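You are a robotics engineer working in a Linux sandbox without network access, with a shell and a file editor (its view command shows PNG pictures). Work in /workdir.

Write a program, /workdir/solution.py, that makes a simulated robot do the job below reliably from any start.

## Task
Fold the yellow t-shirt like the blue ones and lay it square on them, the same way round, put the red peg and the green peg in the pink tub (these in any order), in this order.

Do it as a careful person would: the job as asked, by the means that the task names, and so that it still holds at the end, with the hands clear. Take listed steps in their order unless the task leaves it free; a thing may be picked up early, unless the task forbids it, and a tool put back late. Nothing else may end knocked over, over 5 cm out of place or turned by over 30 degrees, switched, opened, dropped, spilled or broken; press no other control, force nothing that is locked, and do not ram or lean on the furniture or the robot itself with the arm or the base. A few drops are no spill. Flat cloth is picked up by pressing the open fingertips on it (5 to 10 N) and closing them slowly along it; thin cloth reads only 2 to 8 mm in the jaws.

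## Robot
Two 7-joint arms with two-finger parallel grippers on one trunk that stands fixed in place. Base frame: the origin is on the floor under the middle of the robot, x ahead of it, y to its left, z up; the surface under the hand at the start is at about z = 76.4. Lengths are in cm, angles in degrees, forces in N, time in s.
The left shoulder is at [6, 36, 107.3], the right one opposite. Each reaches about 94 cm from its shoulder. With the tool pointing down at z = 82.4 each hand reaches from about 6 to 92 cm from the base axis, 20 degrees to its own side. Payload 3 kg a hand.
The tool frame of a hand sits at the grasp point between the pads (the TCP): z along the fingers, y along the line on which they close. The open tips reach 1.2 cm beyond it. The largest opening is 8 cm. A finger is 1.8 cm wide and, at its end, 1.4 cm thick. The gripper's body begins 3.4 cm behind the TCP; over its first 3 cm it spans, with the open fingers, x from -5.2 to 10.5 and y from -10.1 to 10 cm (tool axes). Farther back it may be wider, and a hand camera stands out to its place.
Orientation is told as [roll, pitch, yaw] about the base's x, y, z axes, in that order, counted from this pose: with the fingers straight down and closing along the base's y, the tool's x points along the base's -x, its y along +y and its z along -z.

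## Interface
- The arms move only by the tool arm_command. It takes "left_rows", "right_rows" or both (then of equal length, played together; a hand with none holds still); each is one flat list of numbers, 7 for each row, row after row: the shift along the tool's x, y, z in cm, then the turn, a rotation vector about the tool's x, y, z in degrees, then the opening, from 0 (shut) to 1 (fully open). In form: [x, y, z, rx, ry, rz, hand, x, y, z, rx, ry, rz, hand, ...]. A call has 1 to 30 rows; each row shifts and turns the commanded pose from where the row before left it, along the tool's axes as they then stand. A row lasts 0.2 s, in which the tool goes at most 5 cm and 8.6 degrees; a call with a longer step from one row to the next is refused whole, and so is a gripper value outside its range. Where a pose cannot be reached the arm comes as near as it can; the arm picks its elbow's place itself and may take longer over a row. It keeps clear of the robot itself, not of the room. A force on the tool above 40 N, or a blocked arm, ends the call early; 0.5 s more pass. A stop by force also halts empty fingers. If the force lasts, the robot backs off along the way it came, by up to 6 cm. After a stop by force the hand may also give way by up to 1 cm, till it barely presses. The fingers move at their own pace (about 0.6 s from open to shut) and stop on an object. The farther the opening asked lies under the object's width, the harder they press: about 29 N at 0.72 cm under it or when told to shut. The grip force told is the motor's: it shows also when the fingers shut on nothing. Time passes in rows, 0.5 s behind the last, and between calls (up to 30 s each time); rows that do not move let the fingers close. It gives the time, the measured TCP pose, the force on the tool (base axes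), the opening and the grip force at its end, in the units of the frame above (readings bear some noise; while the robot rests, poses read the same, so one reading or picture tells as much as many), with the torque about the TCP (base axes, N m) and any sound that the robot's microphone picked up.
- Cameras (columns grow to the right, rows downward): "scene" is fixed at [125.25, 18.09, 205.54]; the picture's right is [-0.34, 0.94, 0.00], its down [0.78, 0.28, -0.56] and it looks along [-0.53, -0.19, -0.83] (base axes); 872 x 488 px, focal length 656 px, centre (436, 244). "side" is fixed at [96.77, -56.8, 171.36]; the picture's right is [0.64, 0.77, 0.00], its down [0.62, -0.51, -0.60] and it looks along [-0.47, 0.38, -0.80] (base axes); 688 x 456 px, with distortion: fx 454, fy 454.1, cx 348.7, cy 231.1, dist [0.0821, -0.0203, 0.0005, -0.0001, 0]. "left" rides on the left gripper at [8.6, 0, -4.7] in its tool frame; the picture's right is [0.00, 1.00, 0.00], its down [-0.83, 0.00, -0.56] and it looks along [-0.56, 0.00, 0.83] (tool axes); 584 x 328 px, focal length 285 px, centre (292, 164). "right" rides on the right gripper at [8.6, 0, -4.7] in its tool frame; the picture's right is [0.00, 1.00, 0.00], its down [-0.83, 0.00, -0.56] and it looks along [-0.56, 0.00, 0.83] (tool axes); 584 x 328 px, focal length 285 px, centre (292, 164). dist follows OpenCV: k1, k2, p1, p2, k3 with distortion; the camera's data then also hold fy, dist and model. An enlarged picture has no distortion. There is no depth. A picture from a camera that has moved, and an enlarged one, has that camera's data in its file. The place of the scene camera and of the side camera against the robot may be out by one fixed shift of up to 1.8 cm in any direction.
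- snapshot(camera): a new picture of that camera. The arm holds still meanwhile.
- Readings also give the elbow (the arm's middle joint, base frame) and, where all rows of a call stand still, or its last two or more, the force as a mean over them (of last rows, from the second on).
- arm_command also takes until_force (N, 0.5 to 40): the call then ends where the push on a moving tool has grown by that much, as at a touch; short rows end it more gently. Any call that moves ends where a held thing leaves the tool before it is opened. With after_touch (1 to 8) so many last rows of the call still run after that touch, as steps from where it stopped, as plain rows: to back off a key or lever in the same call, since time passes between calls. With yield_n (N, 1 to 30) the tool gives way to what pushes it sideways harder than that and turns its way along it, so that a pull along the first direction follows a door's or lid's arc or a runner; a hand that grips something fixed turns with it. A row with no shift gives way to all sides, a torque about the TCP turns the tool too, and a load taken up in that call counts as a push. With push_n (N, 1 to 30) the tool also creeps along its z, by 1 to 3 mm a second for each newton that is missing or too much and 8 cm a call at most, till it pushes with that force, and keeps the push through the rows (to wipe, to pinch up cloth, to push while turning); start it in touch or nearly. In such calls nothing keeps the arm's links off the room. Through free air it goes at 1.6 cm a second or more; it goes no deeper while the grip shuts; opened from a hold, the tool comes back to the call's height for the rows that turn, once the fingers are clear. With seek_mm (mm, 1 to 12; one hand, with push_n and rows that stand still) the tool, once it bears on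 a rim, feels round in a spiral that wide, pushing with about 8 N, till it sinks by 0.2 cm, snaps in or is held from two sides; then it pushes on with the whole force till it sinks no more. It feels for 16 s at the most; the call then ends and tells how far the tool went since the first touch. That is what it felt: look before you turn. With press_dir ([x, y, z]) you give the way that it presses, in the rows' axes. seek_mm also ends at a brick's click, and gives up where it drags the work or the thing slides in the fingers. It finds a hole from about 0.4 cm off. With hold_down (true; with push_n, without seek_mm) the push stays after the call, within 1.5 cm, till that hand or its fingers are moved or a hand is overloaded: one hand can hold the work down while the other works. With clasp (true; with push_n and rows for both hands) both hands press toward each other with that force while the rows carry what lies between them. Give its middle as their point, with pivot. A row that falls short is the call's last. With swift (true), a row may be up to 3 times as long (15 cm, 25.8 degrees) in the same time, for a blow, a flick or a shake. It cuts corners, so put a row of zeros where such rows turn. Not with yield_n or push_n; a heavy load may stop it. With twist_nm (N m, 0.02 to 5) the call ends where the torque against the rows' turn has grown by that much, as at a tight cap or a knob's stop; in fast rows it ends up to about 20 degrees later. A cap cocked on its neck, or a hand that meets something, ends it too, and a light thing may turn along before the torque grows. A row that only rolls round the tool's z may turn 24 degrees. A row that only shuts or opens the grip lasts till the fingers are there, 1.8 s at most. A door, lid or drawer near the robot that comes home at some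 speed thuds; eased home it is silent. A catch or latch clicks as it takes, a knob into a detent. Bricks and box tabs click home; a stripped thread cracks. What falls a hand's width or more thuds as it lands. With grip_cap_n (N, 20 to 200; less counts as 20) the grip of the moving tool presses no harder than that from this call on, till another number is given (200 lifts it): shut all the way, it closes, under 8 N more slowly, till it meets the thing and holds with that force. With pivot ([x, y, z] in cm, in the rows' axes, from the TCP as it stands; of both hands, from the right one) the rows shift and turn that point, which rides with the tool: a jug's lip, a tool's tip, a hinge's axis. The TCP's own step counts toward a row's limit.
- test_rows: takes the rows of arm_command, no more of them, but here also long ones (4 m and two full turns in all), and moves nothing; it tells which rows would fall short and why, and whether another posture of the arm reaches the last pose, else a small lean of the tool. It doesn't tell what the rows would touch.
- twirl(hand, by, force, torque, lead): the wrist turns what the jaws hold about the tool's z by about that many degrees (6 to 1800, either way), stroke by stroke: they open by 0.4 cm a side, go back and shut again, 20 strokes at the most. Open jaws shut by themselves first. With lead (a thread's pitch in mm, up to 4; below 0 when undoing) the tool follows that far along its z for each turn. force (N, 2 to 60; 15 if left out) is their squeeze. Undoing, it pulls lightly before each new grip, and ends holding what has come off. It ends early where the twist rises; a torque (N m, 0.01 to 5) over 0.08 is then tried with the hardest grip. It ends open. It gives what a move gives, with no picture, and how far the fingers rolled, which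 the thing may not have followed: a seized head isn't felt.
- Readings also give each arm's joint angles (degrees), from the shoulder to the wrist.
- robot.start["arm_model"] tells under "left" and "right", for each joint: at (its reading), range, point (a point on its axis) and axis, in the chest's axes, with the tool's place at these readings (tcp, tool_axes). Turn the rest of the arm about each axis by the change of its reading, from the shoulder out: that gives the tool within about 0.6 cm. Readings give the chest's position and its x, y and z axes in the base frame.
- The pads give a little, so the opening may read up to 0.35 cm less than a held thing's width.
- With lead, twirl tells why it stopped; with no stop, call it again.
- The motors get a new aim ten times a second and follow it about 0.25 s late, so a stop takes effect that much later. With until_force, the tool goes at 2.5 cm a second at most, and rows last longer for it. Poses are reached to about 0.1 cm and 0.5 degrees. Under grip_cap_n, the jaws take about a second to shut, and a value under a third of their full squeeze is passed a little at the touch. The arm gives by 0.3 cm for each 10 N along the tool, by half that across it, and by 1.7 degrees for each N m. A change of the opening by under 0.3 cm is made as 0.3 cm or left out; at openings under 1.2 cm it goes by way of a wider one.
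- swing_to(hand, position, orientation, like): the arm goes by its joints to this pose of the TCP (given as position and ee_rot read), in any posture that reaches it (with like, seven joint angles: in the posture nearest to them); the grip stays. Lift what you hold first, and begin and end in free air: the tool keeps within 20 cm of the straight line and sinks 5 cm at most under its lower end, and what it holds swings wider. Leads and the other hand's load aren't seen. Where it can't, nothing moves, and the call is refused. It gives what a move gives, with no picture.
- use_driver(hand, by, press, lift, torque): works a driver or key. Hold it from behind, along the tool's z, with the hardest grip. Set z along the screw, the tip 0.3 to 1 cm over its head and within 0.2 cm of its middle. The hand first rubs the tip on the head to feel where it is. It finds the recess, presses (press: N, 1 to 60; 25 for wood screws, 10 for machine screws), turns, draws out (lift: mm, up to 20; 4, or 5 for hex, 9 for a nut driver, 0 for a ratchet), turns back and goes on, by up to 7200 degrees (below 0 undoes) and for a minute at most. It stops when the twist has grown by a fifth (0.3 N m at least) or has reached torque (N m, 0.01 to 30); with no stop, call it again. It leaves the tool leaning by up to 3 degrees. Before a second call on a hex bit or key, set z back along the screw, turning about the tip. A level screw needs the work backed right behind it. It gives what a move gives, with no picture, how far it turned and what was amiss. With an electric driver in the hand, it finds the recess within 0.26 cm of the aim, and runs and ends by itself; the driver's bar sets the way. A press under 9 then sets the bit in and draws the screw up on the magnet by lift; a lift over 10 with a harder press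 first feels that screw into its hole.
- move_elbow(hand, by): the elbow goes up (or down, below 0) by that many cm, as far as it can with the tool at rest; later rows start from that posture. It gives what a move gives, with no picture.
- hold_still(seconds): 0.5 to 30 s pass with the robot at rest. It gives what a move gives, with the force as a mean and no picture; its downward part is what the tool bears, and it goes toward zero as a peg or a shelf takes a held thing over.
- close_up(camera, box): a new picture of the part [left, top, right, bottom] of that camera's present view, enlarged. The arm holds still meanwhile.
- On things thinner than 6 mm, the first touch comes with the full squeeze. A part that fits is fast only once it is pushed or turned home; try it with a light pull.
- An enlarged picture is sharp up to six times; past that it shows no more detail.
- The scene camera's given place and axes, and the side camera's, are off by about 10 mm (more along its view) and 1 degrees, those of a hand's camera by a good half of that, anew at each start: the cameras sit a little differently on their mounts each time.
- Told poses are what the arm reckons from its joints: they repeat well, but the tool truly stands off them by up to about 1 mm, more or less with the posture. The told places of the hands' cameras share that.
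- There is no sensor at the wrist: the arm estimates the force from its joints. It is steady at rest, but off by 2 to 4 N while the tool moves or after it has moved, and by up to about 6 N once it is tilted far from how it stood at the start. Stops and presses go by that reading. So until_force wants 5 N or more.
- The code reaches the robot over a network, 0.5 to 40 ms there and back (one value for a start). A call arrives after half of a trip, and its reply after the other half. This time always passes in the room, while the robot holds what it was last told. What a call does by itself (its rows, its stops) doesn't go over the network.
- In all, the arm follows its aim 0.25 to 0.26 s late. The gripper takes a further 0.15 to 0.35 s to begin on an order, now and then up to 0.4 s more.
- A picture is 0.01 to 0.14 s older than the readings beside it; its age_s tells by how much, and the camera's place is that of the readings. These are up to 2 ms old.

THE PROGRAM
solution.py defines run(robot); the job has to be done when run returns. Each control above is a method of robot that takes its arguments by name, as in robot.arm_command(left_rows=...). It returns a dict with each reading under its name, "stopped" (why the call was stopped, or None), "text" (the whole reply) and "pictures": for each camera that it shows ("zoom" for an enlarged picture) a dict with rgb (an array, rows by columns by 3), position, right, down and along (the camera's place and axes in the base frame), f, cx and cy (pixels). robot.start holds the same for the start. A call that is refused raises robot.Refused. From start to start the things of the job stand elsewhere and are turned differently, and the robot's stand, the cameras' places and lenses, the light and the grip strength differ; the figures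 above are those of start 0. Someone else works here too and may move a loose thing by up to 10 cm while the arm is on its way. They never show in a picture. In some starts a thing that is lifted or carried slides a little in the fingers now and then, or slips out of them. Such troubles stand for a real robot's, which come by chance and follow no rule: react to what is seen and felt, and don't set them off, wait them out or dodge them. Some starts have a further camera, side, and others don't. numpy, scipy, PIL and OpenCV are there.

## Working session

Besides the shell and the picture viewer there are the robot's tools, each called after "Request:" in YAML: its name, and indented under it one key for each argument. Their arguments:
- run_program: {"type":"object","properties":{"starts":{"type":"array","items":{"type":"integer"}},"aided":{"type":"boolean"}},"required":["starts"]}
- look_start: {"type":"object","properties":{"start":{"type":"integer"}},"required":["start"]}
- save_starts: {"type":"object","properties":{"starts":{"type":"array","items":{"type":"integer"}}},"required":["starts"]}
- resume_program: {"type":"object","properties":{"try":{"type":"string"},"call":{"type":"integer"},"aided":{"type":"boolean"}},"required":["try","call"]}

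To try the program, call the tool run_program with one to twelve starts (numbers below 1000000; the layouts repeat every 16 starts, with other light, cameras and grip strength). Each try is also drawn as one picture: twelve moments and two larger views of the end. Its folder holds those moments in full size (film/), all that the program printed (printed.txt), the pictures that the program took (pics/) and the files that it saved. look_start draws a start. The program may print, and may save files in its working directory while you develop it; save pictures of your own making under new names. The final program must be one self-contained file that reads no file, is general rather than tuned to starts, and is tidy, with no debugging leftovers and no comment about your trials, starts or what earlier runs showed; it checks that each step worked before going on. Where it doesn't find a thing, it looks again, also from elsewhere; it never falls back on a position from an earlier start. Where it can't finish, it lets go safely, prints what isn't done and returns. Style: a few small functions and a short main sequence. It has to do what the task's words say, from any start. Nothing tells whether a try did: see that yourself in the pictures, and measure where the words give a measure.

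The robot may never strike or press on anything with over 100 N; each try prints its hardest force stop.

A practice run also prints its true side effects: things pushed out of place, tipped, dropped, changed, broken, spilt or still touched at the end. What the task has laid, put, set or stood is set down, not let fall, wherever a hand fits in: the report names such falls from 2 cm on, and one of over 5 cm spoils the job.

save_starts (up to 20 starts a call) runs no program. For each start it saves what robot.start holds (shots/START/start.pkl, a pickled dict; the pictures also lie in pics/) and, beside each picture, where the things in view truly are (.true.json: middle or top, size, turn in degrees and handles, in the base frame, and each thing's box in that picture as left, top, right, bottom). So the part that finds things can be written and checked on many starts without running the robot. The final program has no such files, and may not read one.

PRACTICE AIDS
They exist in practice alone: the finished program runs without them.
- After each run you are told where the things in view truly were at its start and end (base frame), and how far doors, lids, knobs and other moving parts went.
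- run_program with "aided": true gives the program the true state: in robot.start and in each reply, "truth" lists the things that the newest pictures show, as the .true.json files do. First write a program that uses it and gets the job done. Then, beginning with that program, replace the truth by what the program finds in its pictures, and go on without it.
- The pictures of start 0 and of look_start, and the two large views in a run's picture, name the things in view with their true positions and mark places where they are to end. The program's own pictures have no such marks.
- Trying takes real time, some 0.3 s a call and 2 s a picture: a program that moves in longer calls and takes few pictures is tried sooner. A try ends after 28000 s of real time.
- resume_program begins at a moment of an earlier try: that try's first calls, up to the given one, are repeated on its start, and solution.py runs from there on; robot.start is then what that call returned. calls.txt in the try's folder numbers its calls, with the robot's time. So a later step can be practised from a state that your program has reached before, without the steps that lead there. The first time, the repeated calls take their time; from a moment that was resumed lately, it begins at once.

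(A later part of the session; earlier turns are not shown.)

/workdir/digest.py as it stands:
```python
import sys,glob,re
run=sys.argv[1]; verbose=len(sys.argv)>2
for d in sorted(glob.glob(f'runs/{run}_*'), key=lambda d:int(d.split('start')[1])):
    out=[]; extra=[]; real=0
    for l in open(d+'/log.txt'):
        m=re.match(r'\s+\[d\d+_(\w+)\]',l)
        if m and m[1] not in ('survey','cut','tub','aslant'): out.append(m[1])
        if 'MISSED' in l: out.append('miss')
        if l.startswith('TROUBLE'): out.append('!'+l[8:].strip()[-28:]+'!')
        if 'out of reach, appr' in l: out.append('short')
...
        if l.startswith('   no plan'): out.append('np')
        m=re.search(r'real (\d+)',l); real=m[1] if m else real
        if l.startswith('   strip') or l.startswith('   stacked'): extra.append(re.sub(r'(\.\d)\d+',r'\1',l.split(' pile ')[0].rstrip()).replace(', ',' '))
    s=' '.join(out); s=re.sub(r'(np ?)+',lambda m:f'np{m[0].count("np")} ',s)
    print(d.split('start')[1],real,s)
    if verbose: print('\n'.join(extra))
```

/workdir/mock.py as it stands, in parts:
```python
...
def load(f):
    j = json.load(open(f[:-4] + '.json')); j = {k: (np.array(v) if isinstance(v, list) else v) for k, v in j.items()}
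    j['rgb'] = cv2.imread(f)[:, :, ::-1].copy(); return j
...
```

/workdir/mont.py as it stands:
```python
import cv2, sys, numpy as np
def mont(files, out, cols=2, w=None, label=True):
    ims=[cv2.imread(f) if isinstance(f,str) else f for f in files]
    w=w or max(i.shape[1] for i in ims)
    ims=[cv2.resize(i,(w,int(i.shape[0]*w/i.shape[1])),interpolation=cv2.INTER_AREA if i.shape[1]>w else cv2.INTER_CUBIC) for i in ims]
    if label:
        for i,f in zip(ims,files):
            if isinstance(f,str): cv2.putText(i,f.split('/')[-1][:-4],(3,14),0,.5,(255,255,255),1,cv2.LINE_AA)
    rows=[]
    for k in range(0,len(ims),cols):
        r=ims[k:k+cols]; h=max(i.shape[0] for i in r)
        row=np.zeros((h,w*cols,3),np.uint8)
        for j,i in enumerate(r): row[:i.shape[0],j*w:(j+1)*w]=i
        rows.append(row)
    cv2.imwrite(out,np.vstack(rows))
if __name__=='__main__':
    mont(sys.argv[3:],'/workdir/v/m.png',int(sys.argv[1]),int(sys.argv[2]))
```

Request:
run_program:
  starts: [32,34,35,37,38,39,40,41,42,44,45,46]
  aided: true

```text
start 32: the program ran to its end; ended at 565 s after 205 calls; force stops 0; side effects: none; picture: runs/023_start32/film.png
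truly, at the start (base frame, cm): yellow t-shirt middle [55.1, -58.6, 78.6], its own corners (two of the hem, then the upper outer ends) [[49.8, -60.3, 76.7], [55.6, -58.1, 76.6], [57.6, -65.2, 76.5], [52.3, -46.6, 76.6]], the middle of its top edge [60.2, -55.8, 76.6], 22% lying open; red peg middle [75.8, 27.3, 78.0], turned 8.0 degrees; pink tub top [73.7, 36.3, 77.6], turned -69.0 degrees; green peg middle [73.8, 19.5, 78.0], turned -11.0 degrees; folded blue t-shirt middle [54.6, 28.5, 80.3], turned -81.0 degrees; folded blue t-shirt middle [54.8, 28.3, 78.2], turned -84.0 degrees; washing board middle [62.0, 29.0, 76.8], turned -82.0 degrees; peg tub middle [73.7, 36.3, 79.2], turned -69.0 degrees; right tool box catch middle [78.8, -47.7, 89.6], turned to 0.0 degrees (shut 0.0, open 100.0)
truly, at the end (base frame, cm): yellow t-shirt middle [53.7, -16.1, 77.4], its own corners (two of the hem, then the upper outer ends) [[53.3, 3.5, 79.3], [56.0, -17.1, 78.3], [64.4, -35.7, 76.5], [58.6, -22.8, 78.1]], the middle of its top edge [41.4, -30.5, 78.1], 47% lying open; red peg middle [75.8, 27.3, 78.0], turned 8.0 degrees; pink tub top [73.7, 36.3, 77.6], turned -69.0 degrees; green peg middle [73.8, 19.5, 78.0], turned -11.0 degrees; folded blue t-shirt middle [54.6, 28.6, 80.3], turned -81.0 degrees; folded blue t-shirt middle [54.8, 28.3, 78.2], turned -84.0 degrees
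truly, parts that move: right tool box catch turns from 0 (shut) to 100 (open) degrees: 0 at the start, 0 to 0 on the way, 0 at the end; tool box lid turns from 0 (shut) to 105 (open) degrees: -0 at the start, -0 to -0 on the way, -0 at the end; left tool box catch turns from 0 (shut) to 100 (open) degrees: 0 at the start, 0 to 0 on the way, 0 at the end; spray bottle trigger turns from 0 (shut) to 20 (open) degrees: -0 at the start, -0 to -0 on the way, -0 at the end
Not done: folding the t-shirt onto the pile, putting the pegs in the tub (the t-shirt would not fold neatly onto the pile).

start 34: the program ran to its end; ended at 606 s after 212 calls; force stops 0; side effects: none; picture: runs/023_start34/film.png
truly, at the start (base frame, cm): yellow t-shirt middle [44.5, -51.7, 78.6], its own corners (two of the hem, then the upper outer ends) [[39.1, -53.0, 76.7], [45.1, -51.3, 76.6], [46.4, -58.5, 76.5], [42.7, -39.6, 76.5]], the middle of its top edge [49.8, -49.3, 76.6], 22% lying open; red peg middle [66.3, 21.3, 77.2], turned -9.0 degrees; pink tub top [65.5, 41.0, 77.6], turned -90.0 degrees; green peg middle [66.6, 32.0, 78.0], turned 145.0 degrees; right tool box catch middle [68.8, -37.7, 89.6], turned to 0.0 degrees (shut 0.0, open 100.0); folded blue t-shirt middle [44.6, 35.5, 80.3], turned -89.0 degrees; folded blue t-shirt middle [44.5, 34.7, 78.2], turned -91.0 degrees; washing board middle [52.0, 35.0, 76.8], turned -90.0 degrees; tool box lid middle [80.0, -48.7, 93.0], turned to -0.0 degrees (shut 0.0, open 105.0); peg tub middle [65.5, 41.0, 79.2], turned -90.0 degrees; left tool box catch middle [91.2, -37.7, 89.6], turned to 0.0 degrees (shut 0.0, open 100.0); tool box middle [80.0, -49.0, 82.5], turned 180.0 degrees
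truly, at the end (base frame, cm): yellow t-shirt middle [43.2, -13.2, 77.9], its own corners (two of the hem, then the upper outer ends) [[40.8, -15.7, 79.3], [42.1, 8.6, 78.5], [55.5, -17.7, 77.8], [35.1, -29.4, 77.2]], the middle of its top edge [47.5, -28.5, 79.7], 40% lying open; red peg middle [66.3, 21.3, 77.2], turned -9.0 degrees; pink tub top [65.5, 41.0, 77.6], turned -90.0 degrees; green peg middle [66.6, 32.0, 78.0], turned 145.0 degrees; folded blue t-shirt middle [44.6, 35.5, 80.3], turned -89.0 degrees; folded blue t-shirt middle [44.5, 34.7, 78.2], turned -91.0 degrees; washing board middle [52.0, 35.0, 76.8], turned -90.0 degrees; right tool box catch middle [69.0, -37.7, 89.6], turned to 0.0 degrees (shut 0.0, open 100.0)
truly, parts that move: right tool box catch turns from 0 (shut) to 100 (open) degrees: 0 at the start, 0 to 0 on the way, 0 at the end; tool box lid turns from 0 (shut) to 105 (open) degrees: -0 at the start, -0 to -0 on the way, -0 at the end; left tool box catch turns from 0 (shut) to 100 (open) degrees: 0 at the start, 0 to 0 on the way, 0 at the end; spray bottle trigger turns from 0 (shut) to 20 (open) degrees: -0 at the start, -0 to -0 on the way, -0 at the end
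Not done: folding the t-shirt onto the pile, putting the pegs in the tub (the t-shirt would not fold neatly onto the pile).

start 35: the program ran to its end; ended at 645 s after 222 calls; force stops 6, the hardest at 40 N; side effects: none; picture: runs/023_start35/film.png
truly, at the start (base frame, cm): yellow t-shirt middle [46.5, -57.2, 78.6], its own corners (two of the hem, then the upper outer ends) [[41.5, -59.7, 76.7], [46.9, -56.6, 76.6], [49.9, -63.3, 76.5], [41.8, -45.9, 76.6]], the middle of its top edge [51.0, -53.6, 76.6], 22% lying open; red peg middle [70.5, 26.5, 78.0], turned 0.0 degrees; pink tub top [70.5, 36.0, 77.6], turned -90.0 degrees; green peg middle [70.5, 21.5, 78.0], turned 0.0 degrees; folded blue t-shirt middle [49.6, 30.5, 80.3], turned -89.0 degrees; washing board middle [57.0, 30.0, 76.8], turned -90.0 degrees; folded blue t-shirt middle [49.5, 29.7, 78.2], turned -91.0 degrees; peg tub middle [70.5, 36.0, 79.2], turned -90.0 degrees; right tool box catch middle [73.8, -42.7, 89.6], turned to 0.0 degrees (shut 0.0, open 100.0)
truly, at the end (base frame, cm): yellow t-shirt middle [68.1, -9.3, 77.0], its own corners (two of the hem, then the upper outer ends) [[75.8, -31.7, 77.8], [61.6, -30.6, 77.7], [44.5, 0.3, 76.6], [69.6, 0.9, 77.6]], the middle of its top edge [68.7, 10.1, 76.7], 73% lying open; red peg middle [70.5, 26.5, 78.0], turned 0.0 degrees; pink tub top [70.5, 36.0, 77.6], turned -90.0 degrees; green peg middle [70.5, 21.5, 78.0], turned 0.0 degrees; folded blue t-shirt middle [49.6, 30.5, 80.3], turned -89.0 degrees; folded blue t-shirt middle [49.5, 29.7, 78.2], turned -91.0 degrees; right tool box catch middle [73.8, -42.7, 89.6], turned to 0.0 degrees (shut 0.0, open 100.0)
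truly, parts that move: right tool box catch turns from 0 (shut) to 100 (open) degrees: 0 at the start, 0 to 0 on the way, 0 at the end; tool box lid turns from 0 (shut) to 105 (open) degrees: -0 at the start, -0 to -0 on the way, -0 at the end; left tool box catch turns from 0 (shut) to 100 (open) degrees: 0 at the start, 0 to 0 on the way, 0 at the end; spray bottle trigger turns from 0 (shut) to 20 (open) degrees: -0 at the start, -0 to -0 on the way, -0 at the end
Not done: folding the t-shirt onto the pile, putting the pegs in the tub (the t-shirt would not fold neatly onto the pile).

start 37: the program ran to its end; ended at 539 s after 203 calls; force stops 1, the hardest at 40 N; side effects: none; picture: runs/023_start37/film.png
truly, at the start (base frame, cm): yellow t-shirt middle [39.8, -40.8, 78.6], its own corners (two of the hem, then the upper outer ends) [[34.3, -41.7, 76.7], [40.3, -40.4, 76.6], [41.2, -47.7, 76.5], [38.7, -28.6, 76.6]], the middle of its top edge [45.2, -38.7, 76.6], 22% lying open; red peg middle [62.9, 33.4, 78.0], turned 90.0 degrees; pink tub top [60.5, 46.0, 77.6], turned -90.0 degrees; green peg middle [56.7, 27.1, 77.8], turned 51.0 degrees; right tool box catch middle [63.8, -32.7, 89.6], turned to 0.0 degrees (shut 0.0, open 100.0); tool box lid middle [75.0, -43.7, 93.0], turned to -0.0 degrees (shut 0.0, open 105.0); left tool box catch middle [86.2, -32.7, 89.6], turned to 0.0 degrees (shut 0.0, open 100.0); tool box middle [75.0, -44.0, 82.5], turned 180.0 degrees; folded blue t-shirt middle [39.6, 40.5, 80.3], turned -89.0 degrees; washing board middle [47.0, 40.0, 76.8], turned -90.0 degrees; spray bottle trigger middle [96.7, -21.6, 98.9], turned to -0.0 degrees (shut 0.0, open 20.0); folded blue t-shirt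 middle [39.5, 39.7, 78.2], turned -91.0 degrees; peg tub middle [60.5, 46.0, 79.2], turned -90.0 degrees; spray bottle middle [98.0, -25.0, 89.9], turned -70.0 degrees
truly, at the end (base frame, cm): yellow t-shirt middle [39.6, -3.2, 77.8], its own corners (two of the hem, then the upper outer ends) [[35.2, -12.2, 79.3], [47.1, -22.2, 76.8], [34.9, -21.5, 77.6], [38.3, 16.1, 80.1]], the middle of its top edge [30.7, -0.4, 76.6], 44% lying open; red peg middle [62.9, 33.4, 78.0], turned 90.0 degrees; pink tub top [60.5, 46.0, 77.6], turned -90.0 degrees; green peg middle [56.7, 27.1, 77.8], turned 51.0 degrees; folded blue t-shirt middle [39.6, 40.5, 80.3], turned -89.0 degrees; folded blue t-shirt middle [39.6, 39.7, 78.2], turned -91.0 degrees; washing board middle [47.0, 40.0, 76.8], turned -90.0 degrees; right tool box catch middle [63.8, -32.7, 89.6], turned to 0.0 degrees (shut 0.0, open 100.0); peg tub middle [60.5, 46.0, 79.2], turned -90.0 degrees; tool box lid middle [75.0, -43.7, 93.0], turned to -0.0 degrees (shut 0.0, open 105.0)
truly, parts that move: right tool box catch turns from 0 (shut) to 100 (open) degrees: 0 at the start, 0 to 0 on the way, 0 at the end; tool box lid turns from 0 (shut) to 105 (open) degrees: -0 at the start, -0 to -0 on the way, -0 at the end; left tool box catch turns from 0 (shut) to 100 (open) degrees: 0 at the start, 0 to 0 on the way, 0 at the end; spray bottle trigger turns from 0 (shut) to 20 (open) degrees: -0 at the start, -0 to -0 on the way, -0 at the end
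Not done: folding the t-shirt onto the pile, putting the pegs in the tub (the t-shirt would not fold neatly onto the pile).

start 38: the program ran to its end; ended at 587 s after 216 calls; force stops 0; side effects: none; picture: runs/023_start38/film.png
truly, at the start (base frame, cm): yellow t-shirt middle [42.7, -48.7, 78.6], its own corners (two of the hem, then the upper outer ends) [[37.6, -51.1, 76.7], [43.1, -48.1, 76.6], [46.0, -54.9, 76.5], [38.2, -37.3, 76.5]], the middle of its top edge [47.2, -45.2, 76.6], 22% lying open; red peg middle [67.7, 25.5, 78.0], turned 72.0 degrees; pink tub top [65.6, 41.8, 77.6], turned -91.0 degrees; green peg middle [62.2, 22.8, 77.8], turned -115.0 degrees; right tool box catch middle [68.8, -37.7, 89.6], turned to 0.0 degrees (shut 0.0, open 100.0); folded blue t-shirt middle [44.6, 36.7, 80.3], turned -90.0 degrees; tool box lid middle [80.0, -48.7, 93.0], turned to -0.0 degrees (shut 0.0, open 105.0); folded blue t-shirt middle [44.5, 35.8, 78.2], turned -92.0 degrees; washing board middle [52.0, 36.0, 76.8], turned -91.0 degrees; left tool box catch middle [91.2, -37.7, 89.6], turned to 0.0 degrees (shut 0.0, open 100.0); peg tub middle [65.6, 41.8, 79.2], turned -91.0 degrees; tool box middle [80.0, -49.0, 82.5], turned 180.0 degrees; spray bottle trigger middle [101.7, -26.6, 98.9], turned to -0.0 degrees (shut 0.0, open 20.0)
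truly, at the end (base frame, cm): yellow t-shirt middle [58.6, -3.1, 77.1], its own corners (two of the hem, then the upper outer ends) [[63.6, -27.4, 76.6], [48.1, -19.6, 76.6], [50.8, 12.6, 76.5], [42.3, -1.7, 76.6]], the middle of its top edge [61.3, 15.2, 77.6], 57% lying open; red peg middle [67.7, 25.5, 78.0], turned 72.0 degrees; pink tub top [65.6, 41.8, 77.6], turned -91.0 degrees; green peg middle [61.9, 22.8, 77.8], turned -132.0 degrees; folded blue t-shirt middle [44.6, 36.7, 80.3], turned -90.0 degrees; folded blue t-shirt middle [44.5, 35.8, 78.2], turned -92.0 degrees; washing board middle [52.0, 36.0, 76.8], turned -91.0 degrees; right tool box catch middle [68.8, -37.7, 89.6], turned to 0.0 degrees (shut 0.0, open 100.0)
truly, parts that move: right tool box catch turns from 0 (shut) to 100 (open) degrees: 0 at the start, 0 to 0 on the way, 0 at the end; tool box lid turns from 0 (shut) to 105 (open) degrees: -0 at the start, -0 to -0 on the way, -0 at the end; left tool box catch turns from 0 (shut) to 100 (open) degrees: 0 at the start, 0 to 0 on the way, 0 at the end; spray bottle trigger turns from 0 (shut) to 20 (open) degrees: -0 at the start, -0 to -0 on the way, -0 at the end
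Not done: folding the t-shirt onto the pile, putting the pegs in the tub (the t-shirt would not fold neatly onto the pile).

start 39: the program ran to its end; ended at 608 s after 225 calls; force stops 0; side effects: none; picture: runs/023_start39/film.png
truly, at the start (base frame, cm): yellow t-shirt middle [40.6, -86.6, 78.6], its own corners (two of the hem, then the upper outer ends) [[35.1, -87.7, 76.7], [41.2, -86.2, 76.6], [42.3, -93.4, 76.5], [39.2, -74.4, 76.6]], the middle of its top edge [45.9, -84.3, 76.6], 22% lying open; red peg middle [60.5, -3.5, 78.0], turned 0.0 degrees; pink tub top [60.5, 6.0, 77.6], turned -90.0 degrees; green peg middle [62.7, -11.1, 78.0], turned 56.0 degrees; folded blue t-shirt middle [39.6, 0.5, 80.3], turned -89.0 degrees; washing board middle [47.0, 0.0, 76.8], turned -90.0 degrees; folded blue t-shirt middle [39.5, -0.3, 78.2], turned -91.0 degrees; peg tub middle [60.5, 6.0, 79.2], turned -90.0 degrees
truly, at the end (base frame, cm): yellow t-shirt middle [37.8, -41.0, 77.8], its own corners (two of the hem, then the upper outer ends) [[40.9, -49.9, 77.8], [36.6, -62.2, 76.6], [47.7, -53.2, 77.4], [42.1, -23.8, 78.7]], the middle of its top edge [41.3, -39.9, 78.7], 37% lying open; red peg middle [60.5, -3.5, 78.0], turned 0.0 degrees; pink tub top [60.5, 6.0, 77.6], turned -90.0 degrees; green peg middle [61.3, -10.0, 78.0], turned 28.0 degrees; right tool box catch middle [63.8, -72.7, 89.6], turned to 0.0 degrees (shut 0.0, open 100.0)
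truly, parts that move: right tool box catch turns from 0 (shut) to 100 (open) degrees: 0 at the start, 0 to 0 on the way, 0 at the end; tool box lid turns from 0 (shut) to 105 (open) degrees: -0 at the start, -0 to -0 on the way, -0 at the end; left tool box catch turns from 0 (shut) to 100 (open) degrees: 0 at the start, 0 to 0 on the way, 0 at the end; spray bottle trigger turns from 0 (shut) to 20 (open) degrees: -0 at the start, -0 to -0 on the way, -0 at the end
Not done: folding the t-shirt onto the pile, putting the pegs in the tub (the t-shirt would not fold neatly onto the pile).

start 40: the program ran to its end; ended at 578 s after 210 calls; force stops 0; side effects: none; picture: runs/023_start40/film.png
truly, at the start (base frame, cm): yellow t-shirt middle [48.7, -39.2, 78.6], its own corners (two of the hem, then the upper outer ends) [[43.3, -40.5, 76.7], [49.3, -38.8, 76.6], [50.6, -46.0, 76.5], [46.9, -27.1, 76.6]], the middle of its top edge [54.0, -36.8, 76.6], 22% lying open; red peg middle [72.7, 34.6, 78.0], turned 154.0 degrees; pink tub top [70.3, 44.2, 77.6], turned -89.0 degrees; green peg middle [70.0, 27.1, 78.0], turned 154.0 degrees; folded blue t-shirt middle [49.5, 38.3, 80.3], turned -88.0 degrees; right tool box catch middle [73.8, -32.7, 89.6], turned to 0.0 degrees (shut 0.0, open 100.0); washing board middle [56.9, 38.0, 76.8], turned -89.0 degrees; folded blue t-shirt middle [49.5, 37.6, 78.2], turned -90.0 degrees; peg tub middle [70.3, 44.2, 79.2], turned -89.0 degrees; tool box lid middle [85.0, -43.7, 93.0], turned to -0.0 degrees (shut 0.0, open 105.0)
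truly, at the end (base frame, cm): yellow t-shirt middle [47.9, 38.7, 82.7], its own corners (two of the hem, then the upper outer ends) [[55.6, 46.3, 82.8], [57.5, 34.1, 82.9], [51.8, 35.7, 82.6], [54.1, 38.8, 82.7]], the middle of its top edge [59.2, 38.0, 81.5], 29% lying open; red peg middle [72.7, 34.6, 78.0], turned 154.0 degrees; pink tub top [70.3, 44.2, 77.6], turned -89.0 degrees; green peg middle [70.0, 27.1, 78.0], turned 154.0 degrees; folded blue t-shirt middle [49.5, 38.3, 80.3], turned -87.0 degrees; folded blue t-shirt middle [49.5, 37.6, 78.2], turned -90.0 degrees; washing board middle [56.9, 38.0, 76.8], turned -89.0 degrees
truly, parts that move: right tool box catch turns from 0 (shut) to 100 (open) degrees: 0 at the start, 0 to 0 on the way, 0 at the end; tool box lid turns from 0 (shut) to 105 (open) degrees: -0 at the start, -0 to -0 on the way, -0 at the end
Not done: folding the t-shirt onto the pile, putting the pegs in the tub (the t-shirt would not fold neatly onto the pile).

start 41: the program ran to its end; ended at 693 s after 269 calls; force stops 5, the hardest at 40 N; side effects: none; picture: runs/023_start41/film.png
truly, at the start (base frame, cm): yellow t-shirt middle [37.5, -42.7, 78.6], its own corners (two of the hem, then the upper outer ends) [[32.0, -43.2, 76.7], [38.1, -42.3, 76.6], [38.5, -49.7, 76.5], [37.3, -30.4, 76.6]], the middle of its top edge [43.0, -41.0, 76.6], 22% lying open; red peg middle [62.2, 35.0, 78.0], turned 179.0 degrees; pink tub top [60.5, 46.0, 77.6], turned -90.0 degrees; green peg middle [55.8, 30.2, 78.0], turned 102.0 degrees; right tool box catch middle [63.8, -32.7, 89.6], turned to 0.0 degrees (shut 0.0, open 100.0); peg tub middle [60.5, 46.0, 79.2], turned -90.0 degrees; washing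 board middle [47.0, 40.0, 76.8], turned -90.0 degrees; folded blue t-shirt middle [39.6, 40.5, 80.3], turned -89.0 degrees; folded blue t-shirt middle [39.5, 39.7, 78.2], turned -91.0 degrees; tool box lid middle [75.0, -43.7, 93.0], turned to -0.0 degrees (shut 0.0, open 105.0); left tool box catch middle [86.2, -32.7, 89.6], turned to 0.0 degrees (shut 0.0, open 100.0); tool box middle [75.0, -44.0, 82.5], turned -180.0 degrees
truly, at the end (base frame, cm): yellow t-shirt middle [59.7, 1.1, 76.9], its own corners (two of the hem, then the upper outer ends) [[47.4, -22.2, 77.0], [69.6, -20.8, 77.0], [61.2, 12.0, 77.1], [36.3, 11.1, 76.6]], the middle of its top edge [61.2, 20.8, 76.6], 80% lying open; red peg middle [62.2, 35.0, 78.0], turned 179.0 degrees; pink tub top [60.5, 46.0, 77.6], turned -90.0 degrees; green peg middle [55.8, 30.2, 78.0], turned 102.0 degrees; folded blue t-shirt middle [39.6, 40.5, 80.3], turned -89.0 degrees; folded blue t-shirt middle [39.5, 39.7, 78.2], turned -91.0 degrees; washing board middle [47.0, 40.0, 76.8], turned -90.0 degrees; right tool box catch middle [63.8, -32.7, 89.6], turned to 0.0 degrees (shut 0.0, open 100.0); peg tub middle [60.5, 46.0, 79.2], turned -90.0 degrees; tool box lid middle [75.0, -43.7, 93.0], turned to -0.0 degrees (shut 0.0, open 105.0)
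truly, parts that move: right tool box catch turns from 0 (shut) to 100 (open) degrees: 0 at the start, 0 to 0 on the way, 0 at the end; tool box lid turns from 0 (shut) to 105 (open) degrees: -0 at the start, -0 to -0 on the way, -0 at the end; left tool box catch turns from 0 (shut) to 100 (open) degrees: 0 at the start, 0 to 0 on the way, 0 at the end
Not done: folding the t-shirt onto the pile, putting the pegs in the tub (the t-shirt would not fold neatly onto the pile).

start 42: the program ran to its end; ended at 356 s after 155 calls; force stops 0; side effects: none; picture: runs/023_start42/film.png
truly, at the start (base frame, cm): yellow t-shirt middle [36.5, -47.2, 78.6], its own corners (two of the hem, then the upper outer ends) [[31.5, -49.7, 76.7], [36.9, -46.6, 76.6], [39.9, -53.4, 76.5], [31.9, -35.8, 76.6]], the middle of its top edge [41.0, -43.6, 76.6], 22% lying open; red peg middle [57.5, 25.9, 77.2], turned 168.0 degrees; pink tub top [60.2, 46.7, 77.6], turned -87.0 degrees; green peg middle [58.4, 37.1, 78.0], turned -153.0 degrees; right tool box catch middle [63.8, -32.7, 89.6], turned to 0.0 degrees (shut 0.0, open 100.0); tool box lid middle [75.0, -43.7, 93.0], turned to -0.0 degrees (shut 0.0, open 105.0); left tool box catch middle [86.2, -32.7, 89.6], turned to 0.0 degrees (shut 0.0, open 100.0); folded blue t-shirt middle [39.6, 40.3, 80.3], turned -86.0 degrees; tool box middle [75.0, -44.0, 82.5], turned 180.0 degrees; washing board middle [47.0, 40.1, 76.8], turned -87.0 degrees; folded blue t-shirt middle [39.8, 39.6, 78.2], turned -89.0 degrees; peg tub middle [60.2, 46.7, 79.2], turned -87.0 degrees; spray bottle trigger middle [96.7, -21.6, 98.9], turned to -0.0 degrees (shut 0.0, open 20.0); spray bottle middle [98.0,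 -25.0, 89.9], turned -70.0 degrees
truly, at the end (base frame, cm): yellow t-shirt middle [38.1, 40.5, 82.8], its own corners (two of the hem, then the upper outer ends) [[46.7, 44.9, 82.6], [45.2, 36.5, 82.0], [42.9, 39.6, 82.5], [44.6, 39.4, 83.9]], the middle of its top edge [49.5, 40.3, 81.5], 29% lying open; red peg middle [60.2, 46.7, 78.4], turned 101.0 degrees; pink tub top [60.2, 46.7, 77.6], turned -87.0 degrees; green peg middle [59.5, 46.4, 79.9], turned -171.0 degrees; folded blue t-shirt middle [39.6, 40.3, 80.3], turned -86.0 degrees; folded blue t-shirt middle [39.8, 39.6, 78.2], turned -89.0 degrees; washing board middle [47.0, 40.1, 76.8], turned -87.0 degrees; right tool box catch middle [63.8, -32.7, 89.6], turned to 0.0 degrees (shut 0.0, open 100.0); peg tub middle [60.2, 46.7, 79.2], turned -87.0 degrees; tool box lid middle [75.0, -43.7, 93.0], turned to -0.0 degrees (shut 0.0, open 105.0)
truly, parts that move: right tool box catch turns from 0 (shut) to 100 (open) degrees: 0 at the start, 0 to 0 on the way, 0 at the end; tool box lid turns from 0 (shut) to 105 (open) degrees: -0 at the start, -0 to -0 on the way, -0 at the end; left tool box catch turns from 0 (shut) to 100 (open) degrees: 0 at the start, 0 to 0 on the way, 0 at the end; spray bottle trigger turns from 0 (shut) to 20 (open) degrees: -0 at the start, -0 to -0 on the way, -0 at the end

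start 44: the program ran to its end; ended at 571 s after 203 calls; force stops 0; side effects: none; picture: runs/023_start44/film.png
truly, at the start (base frame, cm): yellow t-shirt middle [54.5, -49.9, 78.6], its own corners (two of the hem, then the upper outer ends) [[49.3, -51.9, 76.7], [54.9, -49.4, 76.6], [57.3, -56.4, 76.5], [50.9, -38.2, 76.6]], the middle of its top edge [59.3, -46.8, 76.6], 22% lying open; red peg middle [80.5, 26.5, 78.0], turned 0.0 degrees; pink tub top [80.5, 36.0, 77.6], turned -90.0 degrees; green peg middle [79.2, 18.7, 78.0], turned -63.0 degrees; folded blue t-shirt middle [59.6, 30.5, 80.3], turned -89.0 degrees; folded blue t-shirt middle [59.5, 29.6, 78.2], turned -91.0 degrees; washing board middle [67.0, 30.0, 76.8], turned -90.0 degrees; right tool box catch middle [83.8, -42.7, 89.6], turned to 0.0 degrees (shut 0.0, open 100.0); peg tub middle [80.5, 36.0, 79.2], turned -90.0 degrees
truly, at the end (base frame, cm): yellow t-shirt middle [57.8, -7.5, 78.3], its own corners (two of the hem, then the upper outer ends) [[61.4, 8.4, 77.5], [62.6, -4.2, 83.2], [54.8, -10.1, 76.9], [51.4, -22.0, 79.2]], the middle of its top edge [57.3, -23.5, 76.9], 32% lying open; red peg middle [79.4, 27.6, 78.0], turned 0.0 degrees; pink tub top [79.6, 37.0, 77.6], turned -91.0 degrees; green peg middle [78.0, 19.8, 78.0], turned -63.0 degrees; folded blue t-shirt middle [58.2, 32.2, 80.3], turned -90.0 degrees; folded blue t-shirt middle [58.1, 31.2, 78.2], turned -93.0 degrees
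truly, parts that move: right tool box catch turns from 0 (shut) to 100 (open) degrees: 0 at the start, 0 to 0 on the way, 0 at the end; tool box lid turns from 0 (shut) to 105 (open) degrees: -0 at the start, -0 to -0 on the way, -0 at the end; left tool box catch turns from 0 (shut) to 100 (open) degrees: 0 at the start, 0 to 0 on the way, 0 at the end; spray bottle trigger turns from 0 (shut) to 20 (open) degrees: -0 at the start, -0 to -0 on the way, -0 at the end
Not done: folding the t-shirt onto the pile, putting the pegs in the tub (the t-shirt would not fold neatly onto the pile).

start 45: the program ran to its end; ended at 394 s after 188 calls; force stops 1, the hardest at 40 N; side effects: none; picture: runs/023_start45/film.png
truly, at the start (base frame, cm): yellow t-shirt middle [35.6, -77.7, 78.6], its own corners (two of the hem, then the upper outer ends) [[30.4, -79.7, 76.7], [36.1, -77.2, 76.6], [38.4, -84.1, 76.5], [32.0, -66.0, 76.6]], the middle of its top edge [40.4, -74.6, 76.6], 22% lying open; red peg middle [60.3, 5.6, 78.0], turned -2.0 degrees; pink tub top [61.9, 14.9, 77.6], turned -174.0 degrees; green peg middle [56.7, -2.1, 78.0], turned -3.0 degrees; folded blue t-shirt middle [39.5, 10.4, 80.3], turned -91.0 degrees; folded blue t-shirt middle [39.4, 9.4, 78.2], turned -93.0 degrees; washing board middle [46.9, 9.6, 76.8], turned -92.0 degrees; right tool box catch middle [63.8, -62.7, 89.6], turned to 0.0 degrees (shut 0.0, open 100.0); peg tub middle [61.9, 14.9, 79.2], turned -174.0 degrees
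truly, at the end (base frame, cm): yellow t-shirt middle [38.0, 10.2, 82.8], its own corners (two of the hem, then the upper outer ends) [[46.3, 15.0, 81.8], [46.2, 4.3, 82.0], [42.5, 8.6, 82.3], [43.1, 8.6, 84.2]], the middle of its top edge [49.1, 9.5, 81.5], 29% lying open; red peg middle [61.9, 14.8, 78.4], turned 107.0 degrees; pink tub top [61.9, 14.9, 77.6], turned -174.0 degrees; green peg middle [61.9, 14.7, 80.0], turned -161.0 degrees; right tool box catch middle [63.8, -62.7, 89.6], turned to 0.0 degrees (shut 0.0, open 100.0)
truly, parts that move: right tool box catch turns from 0 (shut) to 100 (open) degrees: 0 at the start, 0 to 0 on the way, 0 at the end; tool box lid turns from 0 (shut) to 105 (open) degrees: -0 at the start, -0 to -0 on the way, -0 at the end; left tool box catch turns from 0 (shut) to 100 (open) degrees: 0 at the start, 0 to 0 on the way, 0 at the end; spray bottle trigger turns from 0 (shut) to 20 (open) degrees: -0 at the start, -0 to -0 on the way, -0 at the end

start 46: the program ran to its end; ended at 621 s after 218 calls; force stops 0; side effects: none; picture: runs/023_start46/film.png
truly, at the start (base frame, cm): yellow t-shirt middle [41.5, -80.1, 78.6], its own corners (two of the hem, then the upper outer ends) [[36.7, -82.8, 76.7], [41.9, -79.5, 76.6], [45.2, -86.1, 76.5], [36.4, -68.9, 76.5]], the middle of its top edge [45.9, -76.3, 76.6], 22% lying open; red peg middle [60.5, -3.5, 78.0], turned 0.0 degrees; pink tub top [60.5, 6.0, 77.6], turned -90.0 degrees; green peg middle [61.4, -10.9, 78.0], turned -168.0 degrees; clear screwdriver middle [58.3, 70.4, 77.0], turned -87.0 degrees; white side panel middle [75.1, 65.7, 87.1], turned -77.0 degrees; right tool box catch middle [63.8, -72.7, 89.6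], turned to 0.0 degrees (shut 0.0, open 100.0); blue cloth middle [80.0, 39.5, 77.6], its own corners [[75.5, 44.4, 76.7], [75.0, 43.4, 77.3], [73.5, 42.4, 77.3], [75.2, 44.2, 78.5]], 29% lying open
truly, at the end (base frame, cm): yellow t-shirt middle [60.2, -33.1, 77.0], its own corners (two of the hem, then the upper outer ends) [[69.5, -56.1, 78.0], [48.2, -50.9, 78.0], [39.7, -20.3, 77.0], [59.5, -23.7, 77.4]], the middle of its top edge [64.3, -14.0, 76.6], 73% lying open; red peg middle [60.5, -3.5, 78.0], turned 0.0 degrees; pink tub top [60.5, 6.0, 77.6], turned -90.0 degrees; green peg middle [61.4, -10.8, 78.0], turned -170.0 degrees; right tool box catch middle [63.8, -72.7, 89.6], turned to 0.0 degrees (shut 0.0, open 100.0)
truly, parts that move: right tool box catch turns from 0 (shut) to 100 (open) degrees: 0 at the start, 0 to 0 on the way, 0 at the end; tool box lid turns from 0 (shut) to 105 (open) degrees: -0 at the start, -0 to -0 on the way, -0 at the end
Not done: folding the t-shirt onto the pile, putting the pegs in the tub (the t-shirt would not fold neatly onto the pile).
```

```bash
cd /workdir && sed -i "s/'survey','cut','tub'/'survey','cut','tub','aslant'/; s/if re.search(r'left the|slipped|out of the',l): out.append('SLIP')/if 'left the tool' in l and 'push_n' not in l and l.startswith('#'): out.append('SLIP')\n        if 'passed its limit' in l and l.startswith('#'): out.append('F40')\n        if 'UNWIND' in l: out.append('UNWIND')/" digest.py && python3 digest.py 023 v | cut -c1-330
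```

```text
32 3974 trail trail tips UNWIND side side first strip stacked !s not lie neatly on the pile! trail trail trail tips side side trail tips UNWIND trail !e t-shirt would not lie flat!
   strip [72.9  8.2 59.4  1. ] [[9.6 9.5 9.5 9.4 9.3] [-9.1 -9.7 -9.8 -9.6 -9.1]] print [0.1 0.6] len 43.8
   stacked [[11.5 11.6 11.4 11.3 11.0 10.8 10.4 10.0] [10.8 11.1 10.9 10.6 10.1 9.8 9.9 9.9]] down 0.5 23.2 print [0.3 1.1] reach [12.6 10.5] blue 0.0 worst 3.2 19
34 3979 trail UNWIND trail tips UNWIND trail np2 trail tips np28 tips trail np2 trail trail tips trail UNWIND tips side side side trail UNWIND !e t-shirt would not lie flat! trail UNWIND trail !e t-shirt would not lie flat!

35 4028 trail trail tips UNWIND side side first strip ! side folds came out crooked! tips tips tips trail tips np21 F40 miss F40 miss !a pinch took no cloth! tips np5 F40 miss F40 F40 tips UNWIND trail tips np21 F40 side !e t-shirt would not lie flat!
   strip [66.6 10.  60.3  1. ] [[9.2 9.2 9.2 9.6 10.0] [-8.6 -9.2 -9.7 -9.4 -10.5]] print [ 0.1 -0.2] len 43.6
37 3952 trail trail tips UNWIND side side first strip stacked !s not lie neatly on the pile! trail np1 trail tips side tips F40 side side trail !e t-shirt would not lie flat!
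   strip [58.8 20.5 60.7  1. ] [[9.3 9.2 9.4 9.0 9.4] [-8.9 -9.2 -9.3 -9.4 -9.2]] print [ 0.3 -0.2] len 43.4
   stacked [[11.5 11.8 11.8 11.6 10.9 10.5 10.0 9.4] [8.8 9.0 9.2 9.4 9.3 9.5 9.7 9.7]] down -0.2 23.4 print [0.1 0.1] reach [12.3 10. ] blue 0.0 worst 2.9 19
38 3994 trail trail tips UNWIND side side first strip ! side folds came out crooked! tips trail trail tips trail UNWIND tips short !a pose was out of reach! tips side side first strip ! side folds came out crooked! tips !e t-shirt would not lie flat!
   strip [63.2 16.  58.5  1. ] [[9.3 9.2 9.0 9.6 11.6] [-8.9 -9.5 -10.0 -10.0 -10.2]] print [ 1.6 -0.1] len 43.3
   strip [64.6 15.8 58.1  1. ] [[10.8 11.0 10.4 10.1 10.2] [-10.3 -10.9 -11.3 -10.5 -10.0]] print [2.7 0.4] len 44.3
39 4008 trail UNWIND trail tips UNWIND side UNWIND side first short short short strip stacked !s not lie neatly on the pile! trail UNWIND trail tips UNWIND trail trail tips trail tips trail !e t-shirt would not lie flat!
   strip [ 58.9 -16.1  60.2   1. ] [[8.7 9.1 9.1 9.3 9.4] [-8.4 -8.9 -9.4 -9.6 -9.4]] print [ 0.3 -0.4] len 43.4
   stacked [[10.9 11.0 10.7 10.3 9.9 9.9 9.7 9.3] [9.8 9.8 10.2 10.2 10.2 10.1 9.8 9.8]] down -0.4 23.3 print [-0.  0.] reach [11.4  9.7] blue 0.0 worst 2.0 19
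40 4145 trail trail tips UNWIND side side first strip stacked !s not lie neatly on the pile! trail miss trail tips side side side first strip stacked !s not lie neatly on the pile!
   strip [66.6 18.3 58.5  1. ] [[9.3 8.8 8.8 9.0 9.1] [-8.5 -9.2 -9.2 -9.3 -9.3]] print [-0.4  0.6] len 43.8
   stacked [[10.6 10.9 10.9 10.3 9.9 9.5 9.2 9.1] [9.2 9.9 9.8 9.7 9.6 9.7 9.4 9.3]] down 0.2 23.0 print [-0.5  1.1] reach [11.1 10.2] blue 0.0 worst 1.7 19
   strip [65.3 18.7 62.7  1. ] [[8.1 8.6 8.9 9.0 9.2] [-8.0 -8.4 -9.0 -8.9 -9.1]] print [-0.3  0.6] len 43.6
   stacked [[11.5 11.4 11.2 10.6 9.9 9.8 9.7 9.3] [9.3 9.2 9.3 9.4 9.4 9.5 8.9 9.0]] down 0.0 23.0 print [-0.6  1.1] reach [11.8  9.4] blue 0.0 worst 2.4 19
41 3920 trail trail tips UNWIND side side first strip stacked !s not lie neatly on the pile! trail trail tips short short short short short short !a pose was out of reach! tips short short short short short short !a pose was out of reach! tips short short short short short short !a pose was out of reach! tips trail UNWIND tips n
   strip [58.8 20.6 60.3  1. ] [[8.9 8.9 9.2 9.3 9.1] [-8.4 -8.8 -9.2 -9.2 -9.5]] print [-0.4 -0.2] len 43.4
   stacked [[9.6 9.6 9.6 9.4 9.1 9.1 9.1 9.4] [10.1 10.1 10.1 10.1 10.1 9.9 9.9 9.6]] down 0.6 23.2 print [-1.1  0.3] reach [ 9.6 10.1] blue 0.0 worst 0.8 23
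42 2263 trail trail tips UNWIND side side side first strip stacked peg peg
   strip [58.9 21.1 60.   1. ] [[8.8 9.1 9.2 9.0 8.9] [-8.7 -9.3 -9.4 -9.1 -9.3]] print [ 0.5 -0.3] len 42.9
   stacked [[9.7 10.3 10.3 10.0 9.8 9.7 9.6 9.6] [8.9 9.1 9.2 9.1 9.0 8.9 9.2 9.2]] down 0.5 23.0 print [0.5 0.1] reach [10.8  9.1] blue 0.0 worst 1.5 21
44 4038 trail trail tips UNWIND trail tips trail np2 trail tips side side side first strip stacked !s not lie neatly on the pile! trail trail trail trail !e t-shirt would not lie flat!
   strip [77.7  9.8 59.1  1. ] [[9.8 9.4 9.2 9.0 8.8] [-8.9 -9.6 -9.8 -9.4 -8.7]] print [0.5 0.8] len 43.9
   stacked [[10.4 10.6 10.6 10.6 10.4 10.1 9.9 9.6] [11.1 11.4 11.4 10.6 10.6 10.4 10.1 9.6]] down 1.0 23.3 print [0.7 1.4] reach [11.1 11.4] blue 0.0 worst 2.2 18
45 2120 trail UNWIND trail tips np4 F40 side UNWIND side first short short short short strip stacked peg peg peg
   strip [59.  -9.  59.7  1. ] [[9.1 9.1 9.4 9.1 8.8] [-9.0 -9.4 -9.4 -9.1 -8.9]] print [ 0.8 -0.2] len 43.9
   stacked [[10.2 10.2 10.2 10.0 9.8 9.8 9.5 9.2] [10.0 10.5 10.5 10.2 10.2 10.0 10.0 9.8]] down 0.0 23.0 print [ 0.1 -0.2] reach [10.   9.8] blue 0.0 worst 1.2 18
46 4044 trail trail tips UNWIND trail UNWIND trail tips short side UNWIND short side trail trail tips side short side trail !e t-shirt would not lie flat! trail tips side short side !e t-shirt would not lie flat!
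```

```bash
cd /workdir && python3 - <<'E'
import glob,cv2,numpy as np
from mont import mont
ims=[]
for k in (32,37,39,40,41,42,44,45):
    fs=sorted(glob.glob(f'runs/023_start{k}/p*_stacked.png'))[:1]
    for f in fs:
        n=int(f.split('/p')[-1][:2])
        for g in [sorted(glob.glob(f'runs/023_start{k}/p*_strip.png'))[0],f,f'runs/023_start{k}/p{n-2:02d}_aslant.png']:
            m=np.load(g.replace('/p','/m').replace('.png','.npz'))['mask']
            im=cv2.imread(g); lo,hi=np.argwhere(m).min(0),np.argwhere(m).max(0); r,c=(lo+hi)//2+150
            h=95 if 'strip' in g else 64
            im=np.pad(im,((150,150),(150,150),(0,0)))[r-h:r+h,c-h:c+h]
            im=np.clip(im*(170/np.percentile(im[...,2],60)),0,255).astype(np.uint8)
            im=cv2.resize(im,(260,260),interpolation=cv2.INTER_CUBIC); cv2.putText(im,f'{k} '+g.split('/p')[-1][:-4],(3,16),0,.55,(255,255,255),2); ims.append(im)
mont(ims,'v/m.png',6,260)
E
```

```text
(no output)
```

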